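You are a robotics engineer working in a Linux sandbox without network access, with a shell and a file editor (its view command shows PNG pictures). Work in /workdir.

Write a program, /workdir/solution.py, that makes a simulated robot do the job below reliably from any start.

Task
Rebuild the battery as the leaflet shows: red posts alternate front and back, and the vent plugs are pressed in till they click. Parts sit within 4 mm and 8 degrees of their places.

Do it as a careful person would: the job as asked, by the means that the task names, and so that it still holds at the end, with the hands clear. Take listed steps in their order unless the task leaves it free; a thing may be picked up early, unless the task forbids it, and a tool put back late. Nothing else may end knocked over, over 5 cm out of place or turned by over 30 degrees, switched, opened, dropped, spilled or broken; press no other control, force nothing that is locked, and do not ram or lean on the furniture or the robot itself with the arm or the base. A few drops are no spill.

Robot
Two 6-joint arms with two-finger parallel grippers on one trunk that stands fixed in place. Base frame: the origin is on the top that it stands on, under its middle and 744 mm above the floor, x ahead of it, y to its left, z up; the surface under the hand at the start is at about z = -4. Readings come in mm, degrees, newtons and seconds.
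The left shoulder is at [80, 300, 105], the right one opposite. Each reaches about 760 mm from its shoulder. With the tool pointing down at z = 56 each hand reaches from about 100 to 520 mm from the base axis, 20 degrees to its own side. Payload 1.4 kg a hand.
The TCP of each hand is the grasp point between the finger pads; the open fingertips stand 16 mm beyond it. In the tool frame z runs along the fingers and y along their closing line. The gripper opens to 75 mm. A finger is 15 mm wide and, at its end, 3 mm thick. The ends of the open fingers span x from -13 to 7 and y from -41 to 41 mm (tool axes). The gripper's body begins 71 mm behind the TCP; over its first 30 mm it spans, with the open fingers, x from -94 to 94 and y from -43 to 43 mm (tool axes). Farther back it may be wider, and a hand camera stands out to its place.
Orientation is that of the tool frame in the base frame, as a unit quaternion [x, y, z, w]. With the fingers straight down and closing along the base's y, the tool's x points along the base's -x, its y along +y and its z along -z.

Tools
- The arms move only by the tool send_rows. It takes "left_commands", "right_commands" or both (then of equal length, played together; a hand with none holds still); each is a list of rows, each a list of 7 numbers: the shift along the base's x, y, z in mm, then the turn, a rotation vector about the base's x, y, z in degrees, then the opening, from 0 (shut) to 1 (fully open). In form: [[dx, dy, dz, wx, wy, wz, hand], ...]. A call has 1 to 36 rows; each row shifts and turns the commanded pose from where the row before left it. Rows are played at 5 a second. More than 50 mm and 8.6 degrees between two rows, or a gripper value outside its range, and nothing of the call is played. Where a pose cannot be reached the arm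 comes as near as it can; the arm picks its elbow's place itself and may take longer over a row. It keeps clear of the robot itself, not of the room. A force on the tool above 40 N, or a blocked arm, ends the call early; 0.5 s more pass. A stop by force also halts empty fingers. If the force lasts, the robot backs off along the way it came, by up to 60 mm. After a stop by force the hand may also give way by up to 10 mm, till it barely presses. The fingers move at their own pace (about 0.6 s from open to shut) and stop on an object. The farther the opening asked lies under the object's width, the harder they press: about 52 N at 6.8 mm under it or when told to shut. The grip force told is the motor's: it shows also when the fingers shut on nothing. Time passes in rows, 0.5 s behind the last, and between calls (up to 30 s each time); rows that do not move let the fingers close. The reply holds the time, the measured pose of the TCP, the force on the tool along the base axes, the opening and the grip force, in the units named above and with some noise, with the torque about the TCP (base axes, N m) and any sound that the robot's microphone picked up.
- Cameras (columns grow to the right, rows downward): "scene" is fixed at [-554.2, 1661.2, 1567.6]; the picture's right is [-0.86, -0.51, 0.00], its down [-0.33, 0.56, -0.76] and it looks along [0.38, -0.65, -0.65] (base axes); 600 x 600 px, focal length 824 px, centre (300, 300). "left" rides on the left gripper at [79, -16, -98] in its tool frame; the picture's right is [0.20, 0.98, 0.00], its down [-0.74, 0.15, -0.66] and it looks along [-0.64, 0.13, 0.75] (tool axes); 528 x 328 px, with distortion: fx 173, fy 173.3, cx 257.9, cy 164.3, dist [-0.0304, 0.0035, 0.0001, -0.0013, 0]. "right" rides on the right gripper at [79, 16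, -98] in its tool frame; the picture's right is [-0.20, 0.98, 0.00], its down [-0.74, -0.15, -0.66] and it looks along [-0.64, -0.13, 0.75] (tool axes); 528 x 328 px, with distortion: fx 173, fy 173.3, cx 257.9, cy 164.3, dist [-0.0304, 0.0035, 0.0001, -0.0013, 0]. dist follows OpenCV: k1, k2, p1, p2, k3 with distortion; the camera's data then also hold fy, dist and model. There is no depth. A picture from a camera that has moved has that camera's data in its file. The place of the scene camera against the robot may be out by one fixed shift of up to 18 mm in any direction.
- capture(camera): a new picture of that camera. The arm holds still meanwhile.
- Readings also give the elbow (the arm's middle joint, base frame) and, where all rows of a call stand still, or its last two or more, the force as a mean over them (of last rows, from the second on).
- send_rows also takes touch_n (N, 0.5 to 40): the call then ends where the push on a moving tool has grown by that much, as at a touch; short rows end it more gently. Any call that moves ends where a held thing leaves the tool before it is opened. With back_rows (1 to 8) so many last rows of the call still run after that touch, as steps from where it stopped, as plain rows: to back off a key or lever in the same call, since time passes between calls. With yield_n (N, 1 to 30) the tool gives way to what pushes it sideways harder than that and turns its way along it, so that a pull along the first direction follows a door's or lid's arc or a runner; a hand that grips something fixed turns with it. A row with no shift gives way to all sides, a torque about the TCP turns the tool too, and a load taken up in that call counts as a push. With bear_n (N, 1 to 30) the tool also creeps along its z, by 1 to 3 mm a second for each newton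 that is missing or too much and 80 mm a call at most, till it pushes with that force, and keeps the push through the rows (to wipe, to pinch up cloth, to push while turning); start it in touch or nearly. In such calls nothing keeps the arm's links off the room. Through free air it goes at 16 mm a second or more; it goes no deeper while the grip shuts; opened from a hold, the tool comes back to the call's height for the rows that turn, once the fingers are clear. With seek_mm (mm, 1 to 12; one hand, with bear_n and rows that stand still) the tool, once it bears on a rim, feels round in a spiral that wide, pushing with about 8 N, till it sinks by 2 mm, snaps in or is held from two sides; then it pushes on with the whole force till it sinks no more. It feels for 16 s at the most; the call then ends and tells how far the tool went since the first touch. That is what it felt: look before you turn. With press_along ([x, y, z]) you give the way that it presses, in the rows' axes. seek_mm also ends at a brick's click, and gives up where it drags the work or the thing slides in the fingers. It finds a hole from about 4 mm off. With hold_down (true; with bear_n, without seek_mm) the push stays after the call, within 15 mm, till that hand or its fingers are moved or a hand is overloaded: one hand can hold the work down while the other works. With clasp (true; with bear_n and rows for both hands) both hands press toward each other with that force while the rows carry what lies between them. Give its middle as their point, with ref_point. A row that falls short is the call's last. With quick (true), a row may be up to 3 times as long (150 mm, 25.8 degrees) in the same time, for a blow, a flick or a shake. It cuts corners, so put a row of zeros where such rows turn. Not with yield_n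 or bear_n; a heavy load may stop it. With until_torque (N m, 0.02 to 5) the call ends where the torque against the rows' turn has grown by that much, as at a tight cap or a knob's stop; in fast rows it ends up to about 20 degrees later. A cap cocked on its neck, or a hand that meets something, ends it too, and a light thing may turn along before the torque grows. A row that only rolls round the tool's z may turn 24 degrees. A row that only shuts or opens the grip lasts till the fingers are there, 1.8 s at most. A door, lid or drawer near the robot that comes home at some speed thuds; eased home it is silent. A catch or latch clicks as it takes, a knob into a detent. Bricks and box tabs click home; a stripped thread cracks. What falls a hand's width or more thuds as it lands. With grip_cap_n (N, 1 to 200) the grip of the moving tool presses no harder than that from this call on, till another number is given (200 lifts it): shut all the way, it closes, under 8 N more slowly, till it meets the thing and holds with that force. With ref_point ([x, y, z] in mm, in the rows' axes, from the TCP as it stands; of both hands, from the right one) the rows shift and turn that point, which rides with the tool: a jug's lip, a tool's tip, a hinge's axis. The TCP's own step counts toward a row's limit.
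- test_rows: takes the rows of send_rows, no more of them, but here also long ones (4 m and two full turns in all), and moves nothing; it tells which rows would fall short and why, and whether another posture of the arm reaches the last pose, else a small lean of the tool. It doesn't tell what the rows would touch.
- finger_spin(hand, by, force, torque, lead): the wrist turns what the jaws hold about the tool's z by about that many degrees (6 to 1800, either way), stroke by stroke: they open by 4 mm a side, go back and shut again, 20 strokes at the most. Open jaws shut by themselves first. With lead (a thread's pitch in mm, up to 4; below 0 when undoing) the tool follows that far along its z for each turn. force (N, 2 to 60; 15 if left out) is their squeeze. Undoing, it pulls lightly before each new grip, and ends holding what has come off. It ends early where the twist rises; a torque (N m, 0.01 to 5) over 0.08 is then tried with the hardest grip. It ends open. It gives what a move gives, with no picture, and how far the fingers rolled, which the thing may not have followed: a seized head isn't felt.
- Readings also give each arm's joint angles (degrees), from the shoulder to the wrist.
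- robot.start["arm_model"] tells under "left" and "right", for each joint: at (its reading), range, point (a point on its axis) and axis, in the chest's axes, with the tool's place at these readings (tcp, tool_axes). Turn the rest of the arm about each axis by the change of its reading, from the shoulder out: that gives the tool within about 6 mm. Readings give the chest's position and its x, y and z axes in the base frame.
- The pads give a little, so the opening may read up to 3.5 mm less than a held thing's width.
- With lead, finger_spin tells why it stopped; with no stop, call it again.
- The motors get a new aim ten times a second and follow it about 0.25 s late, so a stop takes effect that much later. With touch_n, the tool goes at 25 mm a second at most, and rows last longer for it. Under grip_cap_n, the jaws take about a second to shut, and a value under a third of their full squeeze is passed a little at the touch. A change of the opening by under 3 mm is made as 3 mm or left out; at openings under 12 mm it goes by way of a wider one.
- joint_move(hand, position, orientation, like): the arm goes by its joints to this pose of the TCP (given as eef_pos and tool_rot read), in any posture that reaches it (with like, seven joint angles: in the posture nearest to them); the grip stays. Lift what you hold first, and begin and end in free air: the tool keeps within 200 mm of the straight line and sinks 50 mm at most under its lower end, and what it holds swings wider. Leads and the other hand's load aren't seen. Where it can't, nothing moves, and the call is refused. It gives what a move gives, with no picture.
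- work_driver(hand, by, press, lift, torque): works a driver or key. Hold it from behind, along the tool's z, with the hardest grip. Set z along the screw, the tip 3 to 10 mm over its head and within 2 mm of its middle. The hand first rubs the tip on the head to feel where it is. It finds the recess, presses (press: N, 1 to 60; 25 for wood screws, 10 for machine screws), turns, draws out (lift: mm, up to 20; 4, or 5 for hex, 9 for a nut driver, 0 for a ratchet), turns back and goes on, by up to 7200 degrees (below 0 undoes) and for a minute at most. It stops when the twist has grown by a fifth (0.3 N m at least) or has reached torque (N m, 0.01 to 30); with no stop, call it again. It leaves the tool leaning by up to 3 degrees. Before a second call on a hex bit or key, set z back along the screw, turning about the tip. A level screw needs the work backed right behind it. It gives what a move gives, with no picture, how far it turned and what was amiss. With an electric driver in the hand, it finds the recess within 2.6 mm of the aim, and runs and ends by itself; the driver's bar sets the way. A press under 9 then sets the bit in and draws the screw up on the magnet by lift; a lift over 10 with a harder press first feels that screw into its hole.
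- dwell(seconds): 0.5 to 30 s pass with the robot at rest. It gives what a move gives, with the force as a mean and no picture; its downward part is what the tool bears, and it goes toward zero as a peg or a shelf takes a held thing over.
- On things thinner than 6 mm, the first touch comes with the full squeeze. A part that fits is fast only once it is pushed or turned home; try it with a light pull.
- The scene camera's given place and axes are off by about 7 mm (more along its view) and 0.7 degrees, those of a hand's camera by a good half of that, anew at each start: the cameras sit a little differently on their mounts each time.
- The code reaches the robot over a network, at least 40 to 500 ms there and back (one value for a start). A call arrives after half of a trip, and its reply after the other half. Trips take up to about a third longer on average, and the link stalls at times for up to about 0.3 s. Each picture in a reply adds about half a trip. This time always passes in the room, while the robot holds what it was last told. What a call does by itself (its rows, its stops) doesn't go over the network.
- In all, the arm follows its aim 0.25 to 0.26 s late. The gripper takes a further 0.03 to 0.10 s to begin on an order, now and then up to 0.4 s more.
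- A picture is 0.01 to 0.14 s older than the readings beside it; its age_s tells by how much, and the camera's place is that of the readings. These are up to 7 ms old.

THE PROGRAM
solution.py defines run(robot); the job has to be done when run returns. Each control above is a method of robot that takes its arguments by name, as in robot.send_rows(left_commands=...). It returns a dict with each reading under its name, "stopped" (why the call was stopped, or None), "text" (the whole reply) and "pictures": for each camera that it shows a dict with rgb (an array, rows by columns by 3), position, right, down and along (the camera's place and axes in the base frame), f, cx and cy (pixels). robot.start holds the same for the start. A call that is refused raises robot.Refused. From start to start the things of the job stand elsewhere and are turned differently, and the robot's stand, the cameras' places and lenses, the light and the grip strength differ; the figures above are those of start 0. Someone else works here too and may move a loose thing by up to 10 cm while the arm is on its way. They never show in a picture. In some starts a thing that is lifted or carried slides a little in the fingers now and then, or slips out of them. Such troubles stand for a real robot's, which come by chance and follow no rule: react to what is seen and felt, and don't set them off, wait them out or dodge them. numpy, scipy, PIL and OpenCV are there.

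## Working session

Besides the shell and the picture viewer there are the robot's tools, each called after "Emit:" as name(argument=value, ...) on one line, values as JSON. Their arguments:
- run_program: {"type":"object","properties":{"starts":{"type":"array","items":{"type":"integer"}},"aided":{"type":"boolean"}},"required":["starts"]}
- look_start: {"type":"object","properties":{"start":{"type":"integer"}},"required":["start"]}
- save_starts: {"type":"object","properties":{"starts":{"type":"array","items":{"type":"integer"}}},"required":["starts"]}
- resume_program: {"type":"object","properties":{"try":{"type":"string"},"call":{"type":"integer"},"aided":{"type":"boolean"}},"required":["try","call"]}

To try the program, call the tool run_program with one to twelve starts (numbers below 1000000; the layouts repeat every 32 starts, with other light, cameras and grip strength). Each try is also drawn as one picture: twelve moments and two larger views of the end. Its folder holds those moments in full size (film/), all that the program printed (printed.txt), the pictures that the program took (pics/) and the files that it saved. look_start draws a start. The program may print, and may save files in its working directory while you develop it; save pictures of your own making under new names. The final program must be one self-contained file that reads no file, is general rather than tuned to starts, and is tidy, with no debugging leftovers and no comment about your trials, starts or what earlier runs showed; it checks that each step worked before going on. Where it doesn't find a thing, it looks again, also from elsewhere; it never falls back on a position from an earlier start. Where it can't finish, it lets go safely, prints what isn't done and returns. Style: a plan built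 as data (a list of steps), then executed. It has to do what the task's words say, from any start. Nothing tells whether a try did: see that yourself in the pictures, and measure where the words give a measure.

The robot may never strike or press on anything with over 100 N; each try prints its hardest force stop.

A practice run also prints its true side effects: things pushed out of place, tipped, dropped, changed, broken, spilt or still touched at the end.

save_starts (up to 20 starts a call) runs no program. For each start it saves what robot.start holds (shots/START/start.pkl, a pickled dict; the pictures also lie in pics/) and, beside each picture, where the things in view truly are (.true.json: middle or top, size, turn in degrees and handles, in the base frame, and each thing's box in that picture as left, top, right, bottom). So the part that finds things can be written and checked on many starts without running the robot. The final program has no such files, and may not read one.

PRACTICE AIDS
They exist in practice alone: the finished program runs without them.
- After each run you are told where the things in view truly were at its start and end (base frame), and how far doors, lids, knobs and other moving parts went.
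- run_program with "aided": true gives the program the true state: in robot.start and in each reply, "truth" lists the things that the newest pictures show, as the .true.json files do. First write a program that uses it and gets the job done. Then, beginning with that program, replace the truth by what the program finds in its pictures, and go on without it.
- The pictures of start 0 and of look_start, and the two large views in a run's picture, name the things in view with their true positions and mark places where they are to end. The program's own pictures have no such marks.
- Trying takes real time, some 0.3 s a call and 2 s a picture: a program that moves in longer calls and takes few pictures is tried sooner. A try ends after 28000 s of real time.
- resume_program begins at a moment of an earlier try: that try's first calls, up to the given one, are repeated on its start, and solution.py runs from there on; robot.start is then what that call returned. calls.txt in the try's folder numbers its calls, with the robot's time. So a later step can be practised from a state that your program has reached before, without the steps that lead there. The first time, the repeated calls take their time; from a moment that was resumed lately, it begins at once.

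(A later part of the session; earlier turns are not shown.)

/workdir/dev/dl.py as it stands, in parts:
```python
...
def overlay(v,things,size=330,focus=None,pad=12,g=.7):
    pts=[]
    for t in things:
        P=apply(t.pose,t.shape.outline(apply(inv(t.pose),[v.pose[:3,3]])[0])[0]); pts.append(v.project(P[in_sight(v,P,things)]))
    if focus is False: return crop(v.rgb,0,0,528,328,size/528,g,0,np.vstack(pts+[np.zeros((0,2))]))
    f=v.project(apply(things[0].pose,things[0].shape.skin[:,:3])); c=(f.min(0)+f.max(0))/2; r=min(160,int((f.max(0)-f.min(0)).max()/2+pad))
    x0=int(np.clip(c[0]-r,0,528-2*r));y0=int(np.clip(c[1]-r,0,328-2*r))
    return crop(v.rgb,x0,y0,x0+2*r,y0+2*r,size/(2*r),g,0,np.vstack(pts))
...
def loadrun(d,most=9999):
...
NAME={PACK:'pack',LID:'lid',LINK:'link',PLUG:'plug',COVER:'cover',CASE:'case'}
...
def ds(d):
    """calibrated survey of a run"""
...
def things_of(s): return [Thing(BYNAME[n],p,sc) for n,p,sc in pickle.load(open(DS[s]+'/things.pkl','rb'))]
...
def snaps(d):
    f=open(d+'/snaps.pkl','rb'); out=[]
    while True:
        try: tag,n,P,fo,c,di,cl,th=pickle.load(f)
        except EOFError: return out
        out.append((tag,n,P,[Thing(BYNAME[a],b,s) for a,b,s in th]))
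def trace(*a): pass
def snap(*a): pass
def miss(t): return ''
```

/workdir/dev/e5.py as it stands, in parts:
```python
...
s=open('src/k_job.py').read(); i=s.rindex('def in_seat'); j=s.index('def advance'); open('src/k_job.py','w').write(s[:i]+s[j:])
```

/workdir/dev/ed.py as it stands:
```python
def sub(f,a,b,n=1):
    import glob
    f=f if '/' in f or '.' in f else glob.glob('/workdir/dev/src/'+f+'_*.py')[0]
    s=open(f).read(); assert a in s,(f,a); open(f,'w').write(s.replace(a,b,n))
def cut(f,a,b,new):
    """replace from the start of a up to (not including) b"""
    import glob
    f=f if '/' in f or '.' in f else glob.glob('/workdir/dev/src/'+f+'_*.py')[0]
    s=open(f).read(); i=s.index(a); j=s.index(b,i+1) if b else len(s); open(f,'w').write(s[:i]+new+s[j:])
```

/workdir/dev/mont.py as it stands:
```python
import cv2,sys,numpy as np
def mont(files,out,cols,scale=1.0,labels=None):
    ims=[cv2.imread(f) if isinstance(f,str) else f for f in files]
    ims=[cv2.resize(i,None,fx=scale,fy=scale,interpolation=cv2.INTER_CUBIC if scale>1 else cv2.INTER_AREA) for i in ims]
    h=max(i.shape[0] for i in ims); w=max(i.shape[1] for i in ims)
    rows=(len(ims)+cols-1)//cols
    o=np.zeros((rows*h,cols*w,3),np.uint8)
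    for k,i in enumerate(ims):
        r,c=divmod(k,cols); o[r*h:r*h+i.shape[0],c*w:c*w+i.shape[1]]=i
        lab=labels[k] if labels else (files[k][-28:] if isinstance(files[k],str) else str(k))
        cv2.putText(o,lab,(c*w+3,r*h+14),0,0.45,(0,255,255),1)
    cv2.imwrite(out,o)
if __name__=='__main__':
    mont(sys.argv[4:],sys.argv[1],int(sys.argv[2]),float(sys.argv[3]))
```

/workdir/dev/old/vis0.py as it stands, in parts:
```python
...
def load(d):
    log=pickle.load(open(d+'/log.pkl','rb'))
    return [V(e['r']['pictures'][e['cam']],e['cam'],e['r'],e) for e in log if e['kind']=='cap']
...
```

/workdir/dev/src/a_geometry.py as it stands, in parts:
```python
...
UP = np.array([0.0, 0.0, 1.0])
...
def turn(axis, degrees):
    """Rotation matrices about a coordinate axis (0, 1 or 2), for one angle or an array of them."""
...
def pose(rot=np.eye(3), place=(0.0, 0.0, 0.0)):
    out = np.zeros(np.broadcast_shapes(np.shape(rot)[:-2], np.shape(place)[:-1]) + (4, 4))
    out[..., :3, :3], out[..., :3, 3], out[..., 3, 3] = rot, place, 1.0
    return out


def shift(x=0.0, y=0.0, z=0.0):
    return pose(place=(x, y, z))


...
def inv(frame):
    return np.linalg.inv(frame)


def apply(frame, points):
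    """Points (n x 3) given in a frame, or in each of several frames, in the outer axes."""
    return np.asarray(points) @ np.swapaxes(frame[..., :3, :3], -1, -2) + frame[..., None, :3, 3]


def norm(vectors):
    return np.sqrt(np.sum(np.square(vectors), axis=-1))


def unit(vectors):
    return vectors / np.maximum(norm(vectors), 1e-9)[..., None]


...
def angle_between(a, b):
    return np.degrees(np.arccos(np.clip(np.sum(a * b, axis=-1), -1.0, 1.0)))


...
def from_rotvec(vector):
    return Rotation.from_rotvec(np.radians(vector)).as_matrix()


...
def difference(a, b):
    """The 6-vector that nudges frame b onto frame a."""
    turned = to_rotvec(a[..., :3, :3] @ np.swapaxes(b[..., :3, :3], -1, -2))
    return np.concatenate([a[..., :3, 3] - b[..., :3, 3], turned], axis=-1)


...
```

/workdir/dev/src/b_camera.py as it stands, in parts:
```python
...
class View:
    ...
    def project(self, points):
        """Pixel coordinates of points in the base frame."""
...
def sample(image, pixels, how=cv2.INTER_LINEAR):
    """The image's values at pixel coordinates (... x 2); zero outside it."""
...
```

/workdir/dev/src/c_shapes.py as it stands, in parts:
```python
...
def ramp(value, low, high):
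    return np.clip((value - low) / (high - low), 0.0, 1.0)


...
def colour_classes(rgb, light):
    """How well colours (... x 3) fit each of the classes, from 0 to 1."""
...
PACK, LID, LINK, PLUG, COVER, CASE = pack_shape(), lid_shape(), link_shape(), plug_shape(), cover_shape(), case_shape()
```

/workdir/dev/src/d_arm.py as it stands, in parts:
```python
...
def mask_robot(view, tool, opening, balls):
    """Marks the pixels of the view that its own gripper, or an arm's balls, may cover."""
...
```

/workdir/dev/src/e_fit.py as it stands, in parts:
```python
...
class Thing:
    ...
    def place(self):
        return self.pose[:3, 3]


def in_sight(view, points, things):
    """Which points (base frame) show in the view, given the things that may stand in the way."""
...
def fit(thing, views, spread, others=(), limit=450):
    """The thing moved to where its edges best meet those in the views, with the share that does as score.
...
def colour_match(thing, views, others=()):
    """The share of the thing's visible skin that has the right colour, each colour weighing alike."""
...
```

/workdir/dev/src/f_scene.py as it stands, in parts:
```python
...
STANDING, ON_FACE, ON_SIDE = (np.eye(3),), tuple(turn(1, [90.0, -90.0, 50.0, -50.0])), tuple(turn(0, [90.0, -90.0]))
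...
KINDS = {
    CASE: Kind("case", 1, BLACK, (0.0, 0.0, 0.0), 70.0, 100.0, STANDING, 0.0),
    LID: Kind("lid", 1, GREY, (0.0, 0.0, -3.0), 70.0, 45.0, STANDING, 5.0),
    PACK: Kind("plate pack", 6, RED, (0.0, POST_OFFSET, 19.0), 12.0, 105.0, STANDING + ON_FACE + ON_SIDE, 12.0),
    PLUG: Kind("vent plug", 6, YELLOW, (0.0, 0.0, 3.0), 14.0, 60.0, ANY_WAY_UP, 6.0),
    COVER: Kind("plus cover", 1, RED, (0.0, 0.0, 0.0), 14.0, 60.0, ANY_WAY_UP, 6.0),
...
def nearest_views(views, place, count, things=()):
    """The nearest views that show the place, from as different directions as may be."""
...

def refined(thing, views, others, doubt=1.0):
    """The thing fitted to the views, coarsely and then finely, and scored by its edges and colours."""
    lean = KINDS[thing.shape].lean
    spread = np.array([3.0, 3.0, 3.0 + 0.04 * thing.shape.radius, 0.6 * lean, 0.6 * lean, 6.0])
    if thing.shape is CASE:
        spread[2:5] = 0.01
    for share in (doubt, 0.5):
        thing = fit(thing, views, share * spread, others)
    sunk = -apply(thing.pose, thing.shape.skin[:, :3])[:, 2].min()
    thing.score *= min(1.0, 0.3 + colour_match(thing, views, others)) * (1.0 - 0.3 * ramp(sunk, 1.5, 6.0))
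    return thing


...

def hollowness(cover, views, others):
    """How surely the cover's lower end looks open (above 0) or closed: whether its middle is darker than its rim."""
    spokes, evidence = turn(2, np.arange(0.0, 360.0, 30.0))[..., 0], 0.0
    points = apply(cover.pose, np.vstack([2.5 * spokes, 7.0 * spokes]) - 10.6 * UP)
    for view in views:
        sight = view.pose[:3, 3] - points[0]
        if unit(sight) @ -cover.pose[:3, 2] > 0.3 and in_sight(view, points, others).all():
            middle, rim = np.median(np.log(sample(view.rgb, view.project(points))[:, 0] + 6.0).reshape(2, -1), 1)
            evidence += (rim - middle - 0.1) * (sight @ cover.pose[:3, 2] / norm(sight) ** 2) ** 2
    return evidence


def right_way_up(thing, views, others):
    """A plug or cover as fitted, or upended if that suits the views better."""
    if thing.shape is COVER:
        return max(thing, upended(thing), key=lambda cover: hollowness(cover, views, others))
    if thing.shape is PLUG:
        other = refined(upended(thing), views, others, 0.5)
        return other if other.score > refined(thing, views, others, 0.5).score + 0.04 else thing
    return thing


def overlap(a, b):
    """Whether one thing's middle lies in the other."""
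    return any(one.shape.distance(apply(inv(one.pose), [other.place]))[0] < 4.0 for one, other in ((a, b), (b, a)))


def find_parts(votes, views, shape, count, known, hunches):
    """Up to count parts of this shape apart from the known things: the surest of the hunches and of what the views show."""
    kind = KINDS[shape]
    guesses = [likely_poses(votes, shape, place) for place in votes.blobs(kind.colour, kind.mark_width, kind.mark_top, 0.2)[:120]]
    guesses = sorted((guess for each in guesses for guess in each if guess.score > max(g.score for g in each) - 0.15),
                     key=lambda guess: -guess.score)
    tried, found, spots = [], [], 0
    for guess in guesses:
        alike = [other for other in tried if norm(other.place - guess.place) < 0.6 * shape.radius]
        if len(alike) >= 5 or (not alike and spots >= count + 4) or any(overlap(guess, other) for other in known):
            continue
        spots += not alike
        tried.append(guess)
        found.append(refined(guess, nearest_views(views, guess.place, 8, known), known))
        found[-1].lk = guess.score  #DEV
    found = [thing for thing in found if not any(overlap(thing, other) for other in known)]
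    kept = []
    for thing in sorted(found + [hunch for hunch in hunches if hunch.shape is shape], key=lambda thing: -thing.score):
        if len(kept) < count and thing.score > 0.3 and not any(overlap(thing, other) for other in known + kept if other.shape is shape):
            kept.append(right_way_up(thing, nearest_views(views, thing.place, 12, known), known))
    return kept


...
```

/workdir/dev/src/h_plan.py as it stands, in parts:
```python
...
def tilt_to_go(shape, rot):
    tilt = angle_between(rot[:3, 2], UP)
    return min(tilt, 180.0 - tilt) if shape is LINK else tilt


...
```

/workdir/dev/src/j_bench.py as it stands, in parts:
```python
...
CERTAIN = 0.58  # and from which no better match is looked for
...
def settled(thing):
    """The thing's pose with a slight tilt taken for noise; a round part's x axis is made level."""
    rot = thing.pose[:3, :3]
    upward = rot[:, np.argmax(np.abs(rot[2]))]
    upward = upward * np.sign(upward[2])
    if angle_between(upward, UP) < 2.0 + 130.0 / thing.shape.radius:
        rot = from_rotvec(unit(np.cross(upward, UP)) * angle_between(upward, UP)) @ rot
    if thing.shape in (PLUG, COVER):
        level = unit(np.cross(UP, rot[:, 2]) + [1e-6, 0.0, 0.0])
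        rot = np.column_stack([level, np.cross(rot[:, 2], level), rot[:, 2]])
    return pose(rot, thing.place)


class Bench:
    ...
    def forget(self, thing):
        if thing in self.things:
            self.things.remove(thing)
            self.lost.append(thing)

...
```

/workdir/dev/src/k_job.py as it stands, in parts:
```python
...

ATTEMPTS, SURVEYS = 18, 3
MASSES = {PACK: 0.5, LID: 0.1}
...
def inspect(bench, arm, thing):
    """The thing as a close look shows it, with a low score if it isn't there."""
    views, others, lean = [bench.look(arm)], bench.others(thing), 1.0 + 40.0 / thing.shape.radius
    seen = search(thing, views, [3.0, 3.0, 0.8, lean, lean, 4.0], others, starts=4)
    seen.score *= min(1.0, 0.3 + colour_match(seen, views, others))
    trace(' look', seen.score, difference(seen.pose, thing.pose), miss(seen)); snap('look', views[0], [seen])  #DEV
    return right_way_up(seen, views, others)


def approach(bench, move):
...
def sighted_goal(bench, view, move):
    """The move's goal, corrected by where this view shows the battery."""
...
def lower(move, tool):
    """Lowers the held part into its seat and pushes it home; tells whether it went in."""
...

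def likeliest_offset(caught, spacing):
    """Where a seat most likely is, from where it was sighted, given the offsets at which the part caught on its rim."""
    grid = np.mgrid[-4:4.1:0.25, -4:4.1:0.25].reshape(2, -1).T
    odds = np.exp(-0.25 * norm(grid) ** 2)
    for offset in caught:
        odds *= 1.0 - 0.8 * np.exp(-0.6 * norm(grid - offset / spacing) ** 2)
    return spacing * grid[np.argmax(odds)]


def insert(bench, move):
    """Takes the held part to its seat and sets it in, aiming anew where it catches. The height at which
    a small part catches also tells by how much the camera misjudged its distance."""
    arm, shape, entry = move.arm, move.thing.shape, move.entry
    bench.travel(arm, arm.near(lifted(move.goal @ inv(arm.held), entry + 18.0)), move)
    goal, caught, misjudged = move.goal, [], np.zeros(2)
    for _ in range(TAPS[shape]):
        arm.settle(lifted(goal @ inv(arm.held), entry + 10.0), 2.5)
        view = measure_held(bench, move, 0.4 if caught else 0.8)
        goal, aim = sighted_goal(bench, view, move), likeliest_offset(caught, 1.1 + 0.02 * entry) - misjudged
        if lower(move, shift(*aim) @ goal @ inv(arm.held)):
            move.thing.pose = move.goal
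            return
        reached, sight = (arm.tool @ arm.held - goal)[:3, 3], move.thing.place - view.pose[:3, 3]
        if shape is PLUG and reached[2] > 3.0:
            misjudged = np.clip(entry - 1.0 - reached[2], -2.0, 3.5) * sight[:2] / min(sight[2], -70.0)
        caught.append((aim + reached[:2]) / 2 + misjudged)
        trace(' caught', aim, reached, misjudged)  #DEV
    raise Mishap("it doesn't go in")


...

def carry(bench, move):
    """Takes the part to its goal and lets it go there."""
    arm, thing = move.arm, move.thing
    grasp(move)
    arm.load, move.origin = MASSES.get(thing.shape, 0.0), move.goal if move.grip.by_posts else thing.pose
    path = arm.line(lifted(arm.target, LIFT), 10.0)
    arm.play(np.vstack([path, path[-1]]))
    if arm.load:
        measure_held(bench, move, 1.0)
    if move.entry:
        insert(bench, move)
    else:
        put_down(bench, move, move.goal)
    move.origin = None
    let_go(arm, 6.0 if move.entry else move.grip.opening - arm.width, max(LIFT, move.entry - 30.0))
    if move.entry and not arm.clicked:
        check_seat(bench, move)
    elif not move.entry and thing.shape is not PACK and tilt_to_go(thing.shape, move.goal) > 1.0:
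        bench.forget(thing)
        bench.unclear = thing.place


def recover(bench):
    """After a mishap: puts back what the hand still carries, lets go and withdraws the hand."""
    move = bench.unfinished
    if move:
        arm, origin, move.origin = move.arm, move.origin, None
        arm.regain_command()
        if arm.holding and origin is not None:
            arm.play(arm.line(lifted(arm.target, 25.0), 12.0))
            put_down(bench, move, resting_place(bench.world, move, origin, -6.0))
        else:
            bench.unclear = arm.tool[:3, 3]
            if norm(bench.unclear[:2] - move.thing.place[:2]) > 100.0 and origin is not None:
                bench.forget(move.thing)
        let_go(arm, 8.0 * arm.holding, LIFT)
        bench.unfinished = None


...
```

```bash
cd /workdir/dev; cp -r src old/src10; cat > e1.py <<'E'
from ed import *
cut('f','def refined(thing','def hollowness','''def judged(thing, views, others):
    """The fitted thing, its score lowered where its colours are wrong or it is sunk into the bench."""
    sunk = -apply(thing.pose, thing.shape.skin[:, :3])[:, 2].min()
    thing.score *= min(1.0, 0.3 + colour_match(thing, views, others)) * (1.0 - 0.3 * ramp(sunk, 1.5, 6.0))
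    return thing


def refined(thing, views, others, doubt=1.0):
    """The thing fitted to the views, coarsely and then finely."""
    lean = KINDS[thing.shape].lean
    spread = np.array([3.0, 3.0, 3.0 + 0.04 * thing.shape.radius, 0.6 * lean, 0.6 * lean, 6.0])
    if thing.shape is CASE:
        spread[2:5] = 0.01
    for share in (doubt, 0.5):
        thing = fit(thing, views, share * spread, others)
    return judged(thing, views, others)


def patch_match(thing, views, others):
    """How well a plug or cover coincides with the patch of its colour that the views show at its place."""
    screen, common, either = np.mgrid[-20:20.1:1.25, -20:20.1:1.25, 16:17].reshape(3, -1).T, 0.0, 1.0
    for view in views:
        sight = unit(thing.place - view.pose[:3, 3])
        across = unit(np.cross(sight, view.pose[:3, 0]))
        points = thing.place + screen[norm(screen[:, :2]) < 21.0] @ [across, np.cross(sight, across), sight]
        points = points[in_sight(view, points - 24.0 * unit(points - view.pose[:3, 3]), others)]
        coloured = colour_classes(sample(view.rgb, view.project(points)), view.light)[:, KINDS[thing.shape].colour]
        covered = ~in_sight(view, points, [thing])
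        common, either = common + np.minimum(coloured, covered).sum(), either + np.maximum(coloured, covered).sum()
    return common / either


''')
cut('f','def right_way_up','def overlap','''def at_rest(thing, views, others):
    """A plug or cover on end or on its side, whichever suits the views; aslant only if that is clearly better."""
    def merit(each):
        alike = each.pose[:3, 2] @ thing.pose[:3, 2] > 0.85
        return patch_match(each, views, others) + 0.2 * each.score + 0.05 * alike / len(views) - 0.06 * (each is thing)

    if thing.shape not in (PLUG, COVER) or not views:
        return thing
    middle, spread = shift(z=4.2 * (thing.shape is PLUG)), [2.5, 2.5, 0.8 if len(views) == 1 else 2.5, 0.01, 0.01, 12.0]
    rests = np.vstack([turn(0, [0.0, 180.0]), turn(2, np.arange(0.0, 360.0, 30.0)) @ ON_SIDE[0]])
    fits = [fit(Thing(thing.shape, rest), views, spread, others) for rest in pose(rests, (thing.pose @ middle)[:3, 3]) @ inv(middle)]
    thing.fits = [(merit(each), each) for each in fits + [thing]]  #DEV
    best = max([thing] + fits, key=merit)
    best = best if best is thing else judged(best, views, others)
    ends = [best, Thing(COVER, best.pose @ pose(turn(0, 180.0)), best.score)]
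    return max(ends, key=lambda cover: hollowness(cover, views, others)) if thing.shape is COVER else best


''')
sub('f','right_way_up(thing, nearest','at_rest(thing, nearest')
sub('k','''    seen.score *= min(1.0, 0.3 + colour_match(seen, views, others))
    trace(' look', seen.score, difference(seen.pose, thing.pose), miss(seen)); snap('look', views[0], [seen])  #DEV
    return right_way_up(seen, views, others)
''','''    seen.score *= min(1.0, 0.3 + colour_match(seen, views, others))
    seen = at_rest(seen, views, others)
    trace(' look', seen.score, difference(seen.pose, thing.pose), miss(seen)); snap('look', views[0], [seen])  #DEV
    return seen
''')
cut('j','    rot = thing.pose[:3, :3]\n    upward','    return pose(rot, thing.place)','''    rot = thing.pose[:3, :3]
    for _ in range(2):
        if thing.shape in (PLUG, COVER):
            level = unit(np.cross(UP, rot[:, 2]) + [1e-6, 0.0, 0.0])
            rot = np.column_stack([level, np.cross(rot[:, 2], level), rot[:, 2]])
        upward = rot[:, np.argmax(np.abs(rot[2]))]
        upward = upward * np.sign(upward[2])
        if angle_between(upward, UP) < 2.0 + 130.0 / thing.shape.radius:
            rot = from_rotvec(unit(np.cross(upward, UP)) * angle_between(upward, UP)) @ rot
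''')
E
python3 e1.py; grep -n "upended\|right_way_up" src/*.py; sed -n '/^def unit/,/^def angle/p' src/a_geometry.py | head -8
cat > q42.py <<'E'
from dl import *
# single-view at_rest on recorded looks
ims=[];lab=[]
for d in sorted(glob.glob('/workdir/runs/'+sys.argv[1])):
    if not os.path.exists(d+'/snaps.pkl'): continue
    S=[s for s in snaps(d) if s[0]=='look' and s[3][0].shape in (PLUG,COVER)]
    if not S: continue
    vs,cal=loadrun(d); o=''
    for tag,n,P,(t,) in S:
        v=vs[n-1]; v.pose=P; mask_robot(v,P@inv(cal[v.hand].mount),v.opening,np.zeros((1,3))+5000)
        t0=time.time(); r=at_rest(t,[v],[]); F=sorted(t.fits[:-1],key=lambda e:-e[0]); alt=[e for e in F if e[1].pose[:3,2]@r.pose[:3,2]*(1 if t.shape is PLUG else np.sign(e[1].pose[:3,2]@r.pose[:3,2]))<.85][0]
        o+=' %d:%d>%d(%.2f>%.2f m%.2f/%.2f/%.2f d%.1f)'%(n,angle_between(t.pose[:3,2],UP),angle_between(r.pose[:3,2],UP),t.score,r.score,F[0][0],alt[0],t.fits[-1][0],norm(r.place-t.place))
        ims.append(overlay(v,[r],220,pad=16)); lab.append('%d'%n)
    print(d[-11:],o,'%.1fs'%(time.time()-t0))
mont(ims[:32],'/workdir/view/a.png',8,1,lab)
E
python3 q42.py 025_start12
```

```text
def unit(vectors):
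    return vectors / np.maximum(norm(vectors), 1e-9)[..., None]


def box_distance(*beyond):
    """The signed distance from a box, given how far a point is beyond each pair of its faces."""
    return norm(np.maximum(np.stack(beyond, -1), 0.0)) + np.minimum(np.max(beyond, 0), 0.0)

025_start12  128:1>0(0.85>0.83 m1.01/0.91/0.96 d0.2) 130:4>0(0.86>0.83 m0.96/0.88/0.90 d0.6) 132:1>90(0.75>0.65 m0.94/0.88/0.82 d6.4) 134:2>0(0.81>0.79 m0.99/0.94/0.96 d0.5) 136:165>179(0.68>0.63 m0.97/0.94/0.89 d0.8) 137:12>179(0.70>0.68 m0.89/0.89/0.75 d8.3) 138:168>0(0.65>0.68 m0.95/0.95/0.90 d7.6) 139:8>179(0.68>0.74 m0.90/0.82/0.73 d7.8) 140:168>179(0.81>0.63 m0.98/0.97/0.91 d0.7) 156:94>90(0.82>0.75 m0.93/0.84/0.89 d0.5) 172:89>89(0.92>0.92 m0.95/0.73/0.89 d0.0) 188:78>89(0.01>0.01 m0.06/0.01/-0.01 d1.0) 203:31>89(0.56>0.90 m0.88/0.78/0.82 d3.3) 218:71>90(0.84>0.64 m1.00/0.92/0.90 d1.1) 219:65>89(0.82>0.76 m0.99/0.93/0.90 d5.8) 234:90>89(0.81>0.83 m0.92/0.73/0.86 d0.3) 250:91>90(0.80>0.82 m0.89/0.71/0.85 d0.1) 264:84>0(0.62>0.61 m0.74/0.73/0.72 d6.3) 265:84>90(0.63>0.58 m0.85/0.75/0.74 d3.5) 272:176>179(0.82>0.80 m0.90/0.72/0.84 d0.6) 288:43>90(0.53>0.78 m0.84/0.74/0.79 d2.8) 302:6>90(0.37>0.37 m0.71/0.63/0.45 d9.2) 0.3s
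```

View /workdir/view/a.png

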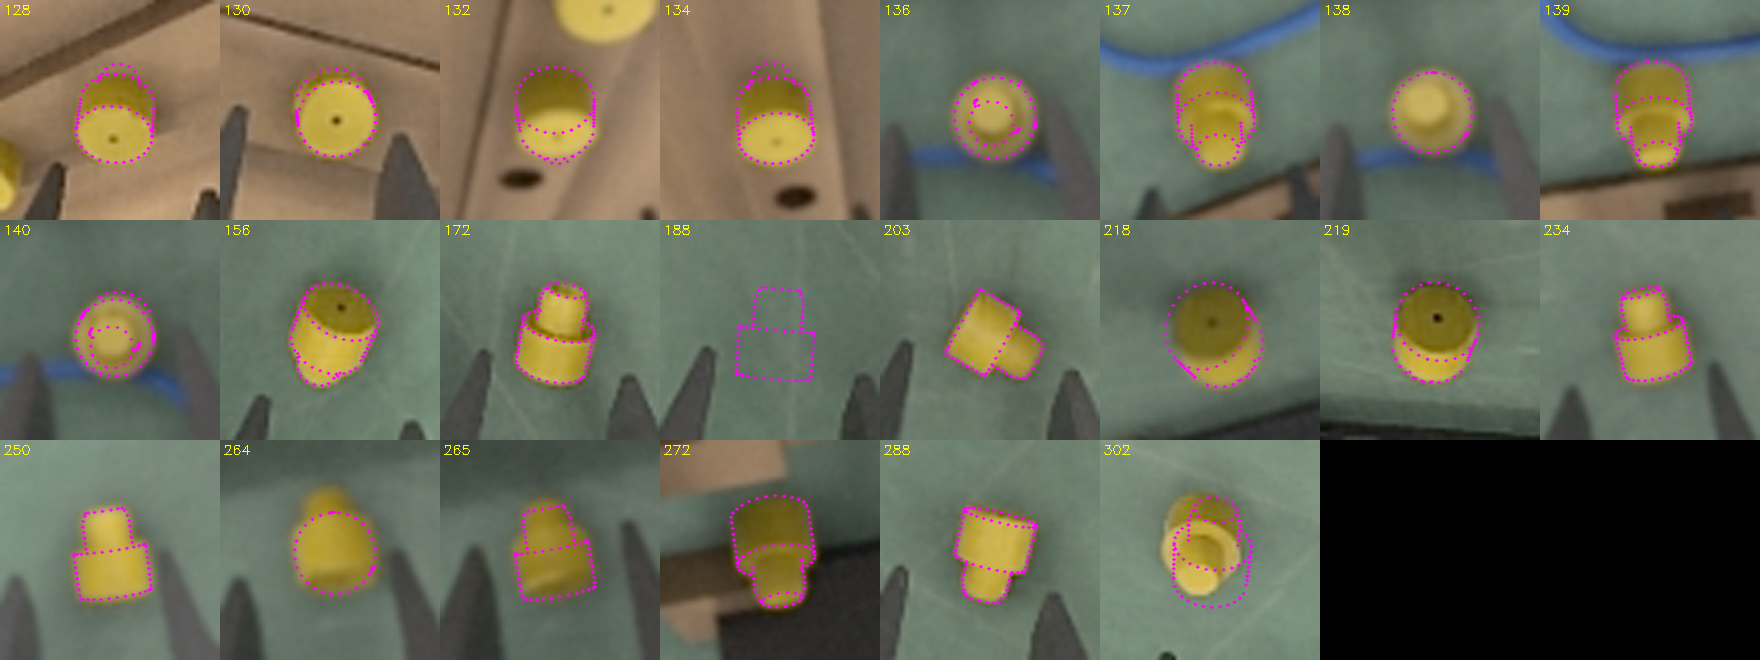

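```bash
cd /workdir/dev; cat > e1.py <<'E'
from ed import *
sub('f','''        return patch_match(each, views, others) + 0.2 * each.score + 0.05 * alike / len(views) - 0.06 * (each is thing)
''','''        unlikely = each is thing or (each.place[2] > 16.0 and each.pose[2, 2] < 0.85)
        return patch_match(each, views, others) + 0.2 * each.score + 0.09 * alike / len(views) - 0.06 * unlikely
''')
E
python3 e1.py
cat > q43.py <<'E'
from dl import *
for s in map(int,sys.argv[1:]):
    vs,cal,G=ds(s); th=things_of(s); o=''; t0=time.time()
    for t in th:
        if t.shape in (PLUG,COVER):
            known=[x for x in th if x.shape in (CASE,LID,PACK) or (t.shape is COVER and x.shape is PLUG)]
            r=at_rest(t,nearest_views(vs,t.place,8,known),known); F=sorted(t.fits[:-1],key=lambda e:-e[0]); alt=[e for e in F if e[1].pose[:3,2]@r.pose[:3,2]*(1 if t.shape is PLUG else np.sign(e[1].pose[:3,2]@r.pose[:3,2]))<.85][0]
            o+=' %s%d>%d(%.2f>%.2f +%.2f z%.0f)'%(NAME[t.shape][0],angle_between(t.pose[:3,2],UP),angle_between(r.pose[:3,2],UP),t.score,r.score,F[0][0]-alt[0],r.place[2])
    print(s,o,'%.0fs'%(time.time()-t0),flush=True)
E
(python3 q43.py 0 1 2 3 4 5 6 7 > o1.txt &  python3 q43.py 10 12 13 17 19 20 22 31 > o2.txt; wait); cat o1.txt o2.txt
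```

```text
0  p0>0(0.85>0.84 +0.09 z10) p0>0(0.81>0.80 +0.10 z19) p0>0(0.79>0.79 +0.07 z18) p0>0(0.78>0.78 +0.08 z18) p0>0(0.78>0.77 +0.09 z19) p90>89(0.75>0.75 +0.10 z10) c0>0(0.91>0.91 +0.24 z10) 11s
1  p2>0(0.86>0.86 +0.10 z19) p0>0(0.86>0.86 +0.08 z19) p5>0(0.86>0.86 +0.11 z18) p2>0(0.85>0.85 +0.09 z18) p1>0(0.82>0.82 +0.08 z18) p0>0(0.81>0.81 +0.06 z18) c1>0(0.94>0.94 +0.28 z10) 11s
2  p0>0(0.83>0.82 +0.05 z10) p0>0(0.82>0.84 +0.10 z19) p0>0(0.81>0.82 +0.07 z19) p0>0(0.81>0.81 +0.09 z19) p0>0(0.81>0.81 +0.09 z19) p0>0(0.80>0.80 +0.09 z19) c0>0(0.92>0.92 +0.23 z17) 11s
3  p4>0(0.82>0.83 +0.09 z10) p1>0(0.80>0.80 +0.07 z19) p0>0(0.79>0.79 +0.08 z19) p4>0(0.78>0.77 +0.09 z19) p4>0(0.78>0.78 +0.09 z19) p4>0(0.77>0.79 +0.10 z10) c0>0(0.91>0.91 +0.24 z11) 11s
4  p0>0(0.84>0.84 +0.09 z19) p0>0(0.84>0.85 +0.10 z11) p0>0(0.83>0.83 +0.10 z19) p0>0(0.82>0.82 +0.09 z19) p0>0(0.82>0.82 +0.07 z19) p0>0(0.80>0.80 +0.08 z18) c0>0(0.91>0.92 +0.30 z11) 11s
5  p0>0(0.84>0.83 +0.10 z19) p3>0(0.82>0.82 +0.09 z19) p2>0(0.82>0.81 +0.10 z19) p2>0(0.80>0.80 +0.10 z19) p6>0(0.78>0.77 +0.09 z19) p92>90(0.73>0.73 +0.11 z16) c82>90(0.79>0.78 +0.20 z9) 12s
6  p0>0(0.80>0.79 +0.09 z19) p0>0(0.80>0.79 +0.09 z19) p0>0(0.80>0.80 +0.09 z19) p0>0(0.79>0.80 +0.09 z19) p0>0(0.78>0.77 +0.08 z18) p0>0(0.78>0.78 +0.09 z18) c0>0(0.92>0.91 +0.26 z11) 11s
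7  p146>90(0.80>0.64 +0.01 z12) p0>0(0.79>0.77 +0.06 z10) p0>0(0.78>0.79 +0.09 z19) p0>0(0.77>0.78 +0.07 z19) p0>0(0.77>0.76 +0.07 z19) p0>0(0.77>0.76 +0.09 z19) c0>0(0.89>0.88 +0.23 z16) 11s
10  p180>179(0.80>0.72 +0.01 z12) p0>0(0.80>0.81 +0.08 z19) p0>0(0.79>0.80 +0.06 z19) p0>0(0.78>0.78 +0.09 z18) p0>0(0.78>0.78 +0.08 z19) p0>0(0.78>0.77 +0.10 z10) c0>0(0.84>0.83 +0.20 z11) 12s
12  p0>0(0.84>0.83 +0.08 z19) p0>0(0.83>0.83 +0.09 z19) p0>0(0.80>0.80 +0.08 z19) p180>179(0.78>0.77 +0.02 z11) p0>0(0.78>0.79 +0.09 z19) p180>179(0.75>0.69 +0.00 z13) c0>0(0.89>0.89 +0.22 z17) 11s
13  p0>0(0.82>0.81 +0.08 z10) p0>0(0.81>0.82 +0.09 z19) p0>0(0.80>0.81 +0.08 z19) p0>0(0.79>0.79 +0.07 z18) p0>0(0.79>0.78 +0.09 z19) p0>0(0.78>0.77 +0.08 z19) c0>0(0.93>0.93 +0.27 z11) 11s
17  p4>0(0.80>0.80 +0.09 z10) p1>0(0.76>0.74 +0.07 z19) p2>0(0.76>0.76 +0.08 z19) p3>0(0.75>0.76 +0.07 z19) p4>0(0.75>0.76 +0.08 z18) p8>0(0.75>0.75 +0.09 z19) c1>0(0.91>0.90 +0.25 z11) 11s
19  p1>0(0.80>0.79 +0.09 z18) p1>0(0.79>0.79 +0.10 z18) p5>0(0.78>0.79 +0.08 z19) p0>0(0.77>0.77 +0.09 z19) p1>0(0.77>0.78 +0.09 z18) p2>0(0.75>0.75 +0.10 z19) c1>0(0.95>0.94 +0.27 z11) 11s
20  p1>0(0.79>0.79 +0.09 z16) p0>0(0.78>0.78 +0.08 z18) p3>0(0.78>0.78 +0.09 z18) p3>0(0.77>0.77 +0.08 z19) p3>0(0.77>0.76 +0.09 z18) p7>0(0.76>0.78 +0.09 z19) c0>0(0.88>0.88 +0.23 z17) 12s
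22  p1>0(0.84>0.85 +0.10 z19) p0>0(0.84>0.84 +0.09 z19) p2>0(0.83>0.83 +0.06 z18) p5>0(0.82>0.83 +0.09 z19) p2>0(0.81>0.82 +0.08 z19) p175>179(0.79>0.81 +0.01 z11) c0>0(0.91>0.91 +0.24 z17) 10s
31  p7>0(0.81>0.81 +0.10 z18) p3>0(0.80>0.79 +0.09 z10) p3>0(0.76>0.77 +0.06 z18) p3>0(0.75>0.76 +0.07 z19) p1>0(0.75>0.75 +0.09 z19) p88>89(0.74>0.75 +0.07 z9) c1>0(0.89>0.89 +0.18 z17) 11s
```

```bash
cd /workdir/dev; cat > q44.py <<'E'
from dl import *
ims=[]
for s in map(int,sys.argv[1:]):
    vs,cal,G=ds(s); th=things_of(s)
    for t in th:
        if t.shape is PLUG and t.pose[2,2]<-.5:
            known=[x for x in th if x.shape in (CASE,LID,PACK)]; V=nearest_views(vs,t.place,8,known)
            r=at_rest(t,V,known); F=sorted(t.fits,key=lambda e:-e[0])
            print(s,t.place,' | '.join('%d m%.2f e%.2f z%.1f'%(angle_between(e.pose[:3,2],UP),m,e.score,e.place[2]) for m,e in F[:5]))
            ims+=[overlay(v,[t.fits[1][1]],200,pad=8) for v in V]
mont(ims,'/workdir/view/a.png',8,1)
E
python3 q44.py 7 10 12 22
```

```text
7 [ 291.31 -360.06   13.08] 90 m0.74 e0.64 z11.7 | 90 m0.73 e0.54 z13.0 | 90 m0.73 e0.60 z12.0 | 146 m0.71 e0.80 z13.1 | 90 m0.71 e0.54 z10.8
10 [ 306.61 -178.89   12.08] 179 m0.88 e0.72 z12.1 | 0 m0.87 e0.79 z4.0 | 180 m0.84 e0.80 z12.1 | 89 m0.82 e0.59 z9.4 | 89 m0.76 e0.56 z11.5
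12 [328.36  -4.79  10.59] 179 m0.75 e0.77 z10.5 | 89 m0.73 e0.68 z10.1 | 89 m0.72 e0.64 z9.8 | 0 m0.72 e0.75 z2.2 | 90 m0.71 e0.65 z10.5
12 [ 324.54 -335.02   12.87] 179 m0.86 e0.69 z12.8 | 0 m0.86 e0.80 z5.4 | 180 m0.82 e0.75 z12.9 | 89 m0.78 e0.56 z10.9 | 89 m0.77 e0.56 z10.9
22 [ 291.84 -242.81   10.84] 179 m0.80 e0.81 z10.7 | 0 m0.79 e0.83 z2.3 | 90 m0.77 e0.64 z8.7 | 90 m0.76 e0.61 z9.5 | 90 m0.74 e0.60 z9.2
```

View /workdir/view/a.png

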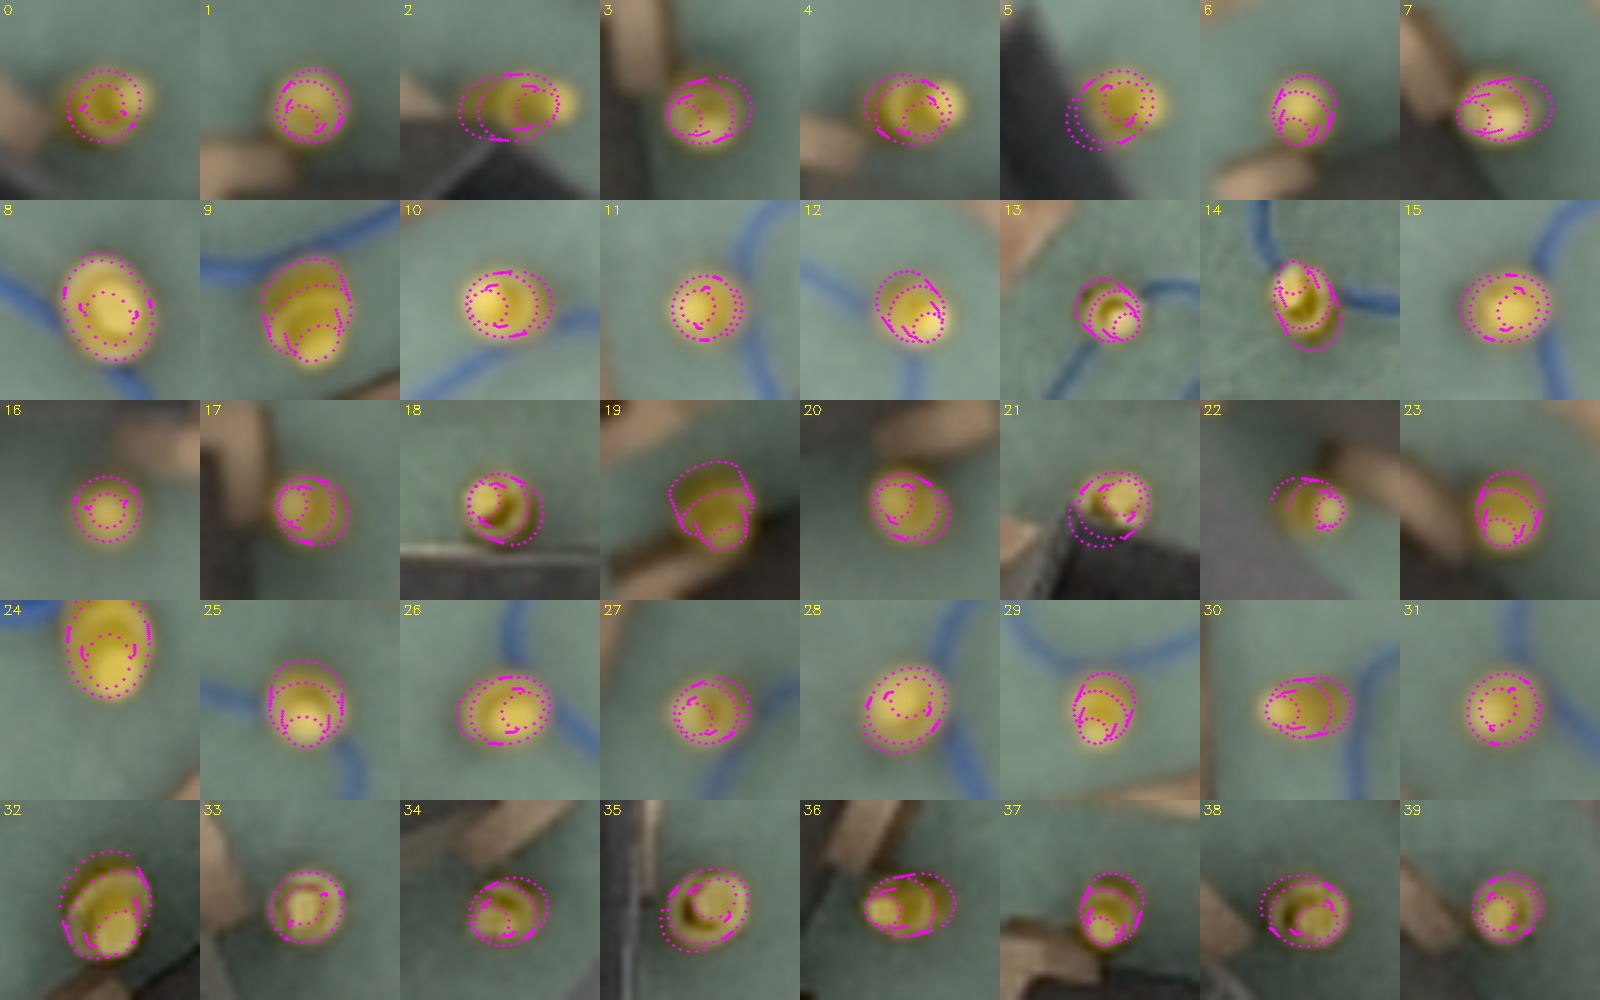

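```bash
cd /workdir/dev; cat > e1.py <<'E'
from ed import *
cut('f','def at_rest','def overlap','''def at_rest(thing, views, others):
    """A plug or cover on end or on its side, whichever suits the views; aslant only if that is clearly better.
    A single view says less than several, so it is slower to overturn what was believed."""
    def merit(each):
        alike = each.pose[:3, 2] @ thing.pose[:3, 2] > 0.85
        unlikely = each is thing or (each.place[2] > 16.0 and each.pose[2, 2] < 0.85)
        return patch_match(each, views, others) + 0.6 * each.score - 0.06 * unlikely + (0.09 * alike - 0.35 * each.score) / len(views)

    if thing.shape not in (PLUG, COVER) or not views:
        return thing
    middle, spread = shift(z=4.2 * (thing.shape is PLUG)), [2.5, 2.5, 0.8 if len(views) == 1 else 2.5, 1.0, 1.0, 12.0]
    rests = np.vstack([turn(0, [0.0, 180.0]), turn(2, np.arange(0.0, 360.0, 30.0)) @ ON_SIDE[0]])
    rests = pose(rests, (thing.pose @ middle)[:3, 3]) @ inv(middle)
    fits = [judged(fit(Thing(thing.shape, rest), views, spread, others), views, others) for rest in rests]
    thing.fits = [(merit(each), each) for each in fits + [thing]]  #DEV
    best = max([thing] + fits, key=merit)
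    ends = [best, Thing(COVER, best.pose @ pose(turn(0, 180.0)), best.score)]
    return max(ends, key=lambda cover: hollowness(cover, views, others)) if thing.shape is COVER else best


''')
sub('k','''def likeliest_offset(caught, spacing):
    """Where a seat most likely is, from where it was sighted, given the offsets at which the part caught on its rim."""
    grid = np.mgrid[-4:4.1:0.25, -4:4.1:0.25].reshape(2, -1).T
    odds = np.exp(-0.25 * norm(grid) ** 2)
''','''def likeliest_offset(caught, spacing, sight):
    """Where a seat most likely is, from where it was sighted, given the offsets at which the part caught
    on its rim. The camera errs most along its line of sight."""
    grid = np.mgrid[-4:4.1:0.25, -4:4.1:0.25].reshape(2, -1).T
    odds = np.exp(0.18 * (grid @ sight[:2] * norm(sight[:2])) ** 2 - 0.25 * norm(grid) ** 2)
''')
cut('k','        goal, aim = sighted_goal','        caught.append','''        goal, sight = sighted_goal(bench, view, move), unit(move.thing.place - view.pose[:3, 3])
        aim = likeliest_offset(caught, 1.1 + 0.02 * entry, sight) - misjudged
        if lower(move, shift(*aim) @ goal @ inv(arm.held)):
            move.thing.pose = move.goal
            return
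        reached = (arm.tool @ arm.held - goal)[:3, 3]
        if shape is PLUG and reached[2] > 3.0 and sight[2] < -0.4:
            misjudged = np.clip(entry - 1.0 - reached[2], -2.0, 3.5) * sight[:2] / min(sight[2], -0.55)
''')
cut('k','    elif not move.entry and thing.shape is not PACK and','def recover','''    elif not move.entry and thing.shape is not PACK and tilt_to_go(thing.shape, move.goal) > 1.0:
        check_rest(bench, move)


''')
sub('k','def carry(bench, move):','''def check_rest(bench, move):
    """Looks how a part that was let go aslant or on its side has come to rest."""
    seen = inspect(bench, move.arm, move.thing)
    if seen.score < CERTAIN:
        bench.forget(move.thing)
        bench.unclear = move.thing.place
    else:
        move.thing.pose = settled(seen)


def carry(bench, move):''')
sub('k','ATTEMPTS, SURVEYS = 18, 3','ATTEMPTS, SURVEYS = 30, 3')
E
python3 e1.py; (python3 q43.py 0 2 5 7 > o1.txt &  python3 q43.py 10 12 22 31 > o2.txt; wait); cat o1.txt o2.txt; python3 q42.py 025_start12 | sed 's/ m[^)]*)/)/g'; python3 - <<'E'
import json
for s in range(32):
    for t in json.load(open(f'/workdir/shots/{s}/pics/000_scene.true.json'))['things']:
        if ('plug' in t['name'] or 'cover' in t['name'] or 'link' in t['name']) and t['tilt']>3: print(s,t['name'],t['centre'],t['tilt'],end='; ')
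E
```

```text
0  p0>0(0.85>0.84 +0.15 z10) p0>0(0.81>0.80 +0.15 z19) p0>0(0.79>0.79 +0.11 z18) p0>0(0.78>0.78 +0.12 z18) p0>0(0.78>0.77 +0.12 z19) p90>89(0.75>0.76 +0.17 z10) c0>0(0.91>0.91 +0.39 z11) 11s
2  p0>0(0.83>0.83 +0.14 z10) p0>0(0.82>0.83 +0.15 z19) p0>0(0.81>0.82 +0.11 z19) p0>0(0.81>0.82 +0.13 z19) p0>0(0.81>0.80 +0.14 z19) p0>0(0.80>0.80 +0.14 z19) c0>0(0.92>0.92 +0.39 z17) 11s
5  p0>0(0.84>0.83 +0.15 z19) p3>0(0.82>0.82 +0.14 z19) p2>0(0.82>0.81 +0.14 z19) p2>0(0.80>0.80 +0.14 z19) p6>0(0.78>0.78 +0.13 z19) p92>90(0.73>0.73 +0.13 z16) c82>90(0.79>0.78 +0.28 z9) 11s
7  p146>146(0.80>0.80 +0.00 z13) p0>0(0.79>0.77 +0.12 z10) p0>0(0.78>0.79 +0.14 z19) p0>0(0.77>0.78 +0.11 z19) p0>0(0.77>0.76 +0.11 z19) p0>0(0.77>0.76 +0.13 z19) c0>0(0.89>0.89 +0.35 z16) 10s
10  p180>179(0.80>0.73 +0.11 z12) p0>0(0.80>0.81 +0.12 z19) p0>0(0.79>0.80 +0.10 z19) p0>0(0.78>0.78 +0.12 z18) p0>0(0.78>0.78 +0.11 z19) p0>0(0.78>0.77 +0.14 z10) c0>0(0.84>0.83 +0.32 z11) 12s
12  p0>0(0.84>0.83 +0.12 z19) p0>0(0.83>0.83 +0.14 z19) p0>0(0.80>0.80 +0.12 z19) p180>179(0.78>0.77 +0.05 z10) p0>0(0.78>0.79 +0.14 z19) p180>179(0.75>0.69 +0.07 z13) c0>0(0.89>0.89 +0.34 z17) 11s
22  p1>0(0.84>0.84 +0.14 z19) p0>0(0.84>0.84 +0.14 z19) p2>0(0.83>0.83 +0.10 z18) p5>0(0.82>0.83 +0.13 z19) p2>0(0.81>0.82 +0.12 z19) p175>179(0.79>0.81 +0.09 z11) c0>0(0.91>0.91 +0.38 z17) 11s
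31  p7>0(0.81>0.81 +0.15 z18) p3>0(0.80>0.79 +0.14 z10) p3>0(0.76>0.77 +0.10 z18) p3>0(0.75>0.76 +0.10 z19) p1>0(0.75>0.75 +0.12 z19) p88>89(0.74>0.75 +0.13 z9) c1>0(0.89>0.89 +0.31 z17) 11s
025_start12  128:1>0(0.85>0.84) 130:4>0(0.86>0.83) 132:1>0(0.75>0.75) 134:2>1(0.81>0.80) 136:165>179(0.68>0.62) 137:12>178(0.70>0.72) 138:168>179(0.65>0.68) 139:8>178(0.68>0.76) 140:168>177(0.81>0.66) 156:94>91(0.82>0.77) 172:89>89(0.92>0.92) 188:78>89(0.01>0.01) 203:31>89(0.56>0.90) 218:71>90(0.84>0.64) 219:65>92(0.82>0.68) 234:90>89(0.81>0.83) 250:91>90(0.80>0.82) 264:84>89(0.62>0.60) 265:84>90(0.63>0.55) 272:176>178(0.82>0.81) 288:43>91(0.53>0.80) 302:6>90(0.37>0.36) 0.3s
0 vent plug [288.0, -231.0, 5.0] 90; 0 blue plug [381.0, -328.0, 2.0] 90; 0 blue plug [377.0, -370.0, 2.0] 90; 1 lead link [390.0, -173.0, 6.0] 14; 5 lead link [354.0, -332.0, 2.0] 11; 5 plus terminal cover [304.0, -353.0, 1.0] 88; 5 vent plug [299.0, -80.0, 7.0] 90; 7 vent plug [292.0, -361.0, 10.0] 143; 8 lead link [500.0, -382.0, 8.0] 12; 10 lead link [411.0, 119.0, 2.0] 9; 12 vent plug [333.0, -6.0, 10.0] 180; 13 lead link [316.0, 146.0, 8.0] 13; 13 lead link [233.0, 28.0, 7.0] 14; 14 lead link [268.0, -264.0, 3.0] 12; 15 lead link [528.0, -417.0, 4.0] 10; 15 lead link [259.0, -526.0, 3.0] 12; 17 lead link [420.0, 298.0, 6.0] 5; 20 lead link [298.0, -173.0, -1.0] 90; 21 lead link [250.0, -117.0, 6.0] 10; 22 vent plug [298.0, -243.0, 8.0] 180; 23 lead link [465.0, 163.0, 5.0] 18; 23 vent plug [394.0, 192.0, 5.0] 90; 25 lead link [413.0, -307.0, 0.0] 26; 25 vent plug [398.0, -347.0, 7.0] 90; 27 lead link [524.0, -343.0, 4.0] 12; 28 lead link [412.0, 105.0, 5.0] 31; 28 lead link [214.0, 0.0, 4.0] 13; 30 lead link [439.0, -112.0, 10.0] 16; 31 vent plug [351.0, 64.0, -1.0] 90; 
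```

```bash
cd /workdir/dev; cat q40.py; cat q14.py | head -20; python3 q40.py 7 125 -250; grep -n "link of cells 5" -A3 ../runs/025_start7/trace.txt | grep -v settle | cut -c1-220 | head -12
```

```text
from q14 import *
s=int(sys.argv[1]); arms,th,W=setup(s); vs,cal,G=ds(s); c=np.array(sys.argv[2:4],float)
area=(c-[260,260],c+[200,260]); im=ortho(vs,12,area,.8)
H=W.heights; x,y=np.meshgrid(np.arange(area[1][0],area[0][0],-.8),np.arange(area[1][1],area[0][1],-.8),indexing='ij'); h=H[np.clip(((y-AREA[0,1])/3).round().astype(int),0,H.shape[0]-1),np.clip(((x-AREA[0,0])/3).round().astype(int),0,H.shape[1]-1)]
b=cv2.applyColorMap(np.clip(h*2,0,255).astype(np.uint8),cv2.COLORMAP_TURBO)
for t in th:
    for p in ((area[1]-apply(t.pose,t.shape.edges[:,:3])[:,:2])/.8)[:,::-1].astype(int): cv2.circle(b,tuple(p.tolist()),1,(255,255,255),-1)
cv2.imwrite('/workdir/view/a.png',np.hstack([im,b]))
for t in th:
    if t.shape in (PACK,CASE): print(NAME[t.shape],t.place.round(),t.pose[:3,2].round(2),t.pose[:3,0].round(2))
from dl import *
class FR:
    def __init__(s,d): s.start=readlog(d)[0][2]
def setup(s):
  Ps,err,G=pickle.load(open(DS[s]+'/cal.pkl','rb')); r=FR(DS[s]); arms=[Arm(r,h) for h in SIDE]
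  for a in arms: a.calibration.errors=err[a.hand]
  th=[t for t in things_of(s) if t.score>.45]
  for t in th: t.pose=settled(t)
  return arms,th,World(th,np.load(DS[s]+'/H.npy'))
case [ 276. -248.   90.] [ 0. -0.  1.] [ 0.01 -1.   -0.  ]
pack [314.  63.  63.] [ 0. -0.  1.] [-0.75  0.66  0.  ]
pack [  73. -135.   54.] [ 0. -0.  1.] [0.15 0.99 0.  ]
pack [407.  19.  63.] [-0.  0.  1.] [ 0.04 -1.    0.  ]
pack [ 404. -134.   55.] [-0. -0.  1.] [ 0.12 -0.99 -0.  ]
pack [ 382. -319.   56.] [-0.  0.  1.] [0.99 0.15 0.  ]
pack [478. -47.  21.] [ 0.98 -0.04  0.17] [ 0.17 -0.   -0.99]
227:356/123 t690 == link of cells 5 and 6 left [ 125.4 -250.5    4.8] w16 tilt 21>14 55.40 relay part 0>0
228-359/124 t701  look 0.83 [ 2.8 -1.0  0.4 -0.5  0.2 -0.1] T[-2.8  1.8  0.5] t0/0
229-360/124 t703 TEXT left hand out of reach, approached as far as the arm can: row 2 (row 2: the arm would meet the robot's body; short by 7.0 mm and 1.0 degrees)
230-360/124 t703 MISHAP the arm fell short
--
242:493/202 t884 == link of cells 5 and 6 left [ 125.7 -250.5    5.0] w16 tilt 21>14 59.25 relay part 0>0
243-498/203 t921  look 0.80 [ 0.2 -1.1  0.2 -0.7  0.2 -0.2] T[-0.5  1.8  0.5] t0/0
244-499/203 t923 TEXT left hand out of reach, approached as far as the arm can: row 2 (row 2: the arm would meet the robot's body; short by 7.0 mm and 1.0 degrees)
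245-499/203 t923 MISHAP the arm fell short
--
248:531/217 t983 == link of cells 5 and 6 left [ 125.5 -250.3    4.9] w16 tilt 21>14 68.41 relay part 0>0
249-536/218 t1009  look 0.84 [ 0.8 -0.9  0.0 -0.4 -0.5 -0.8] T[-0.8  1.5  0.7] t0/0
```

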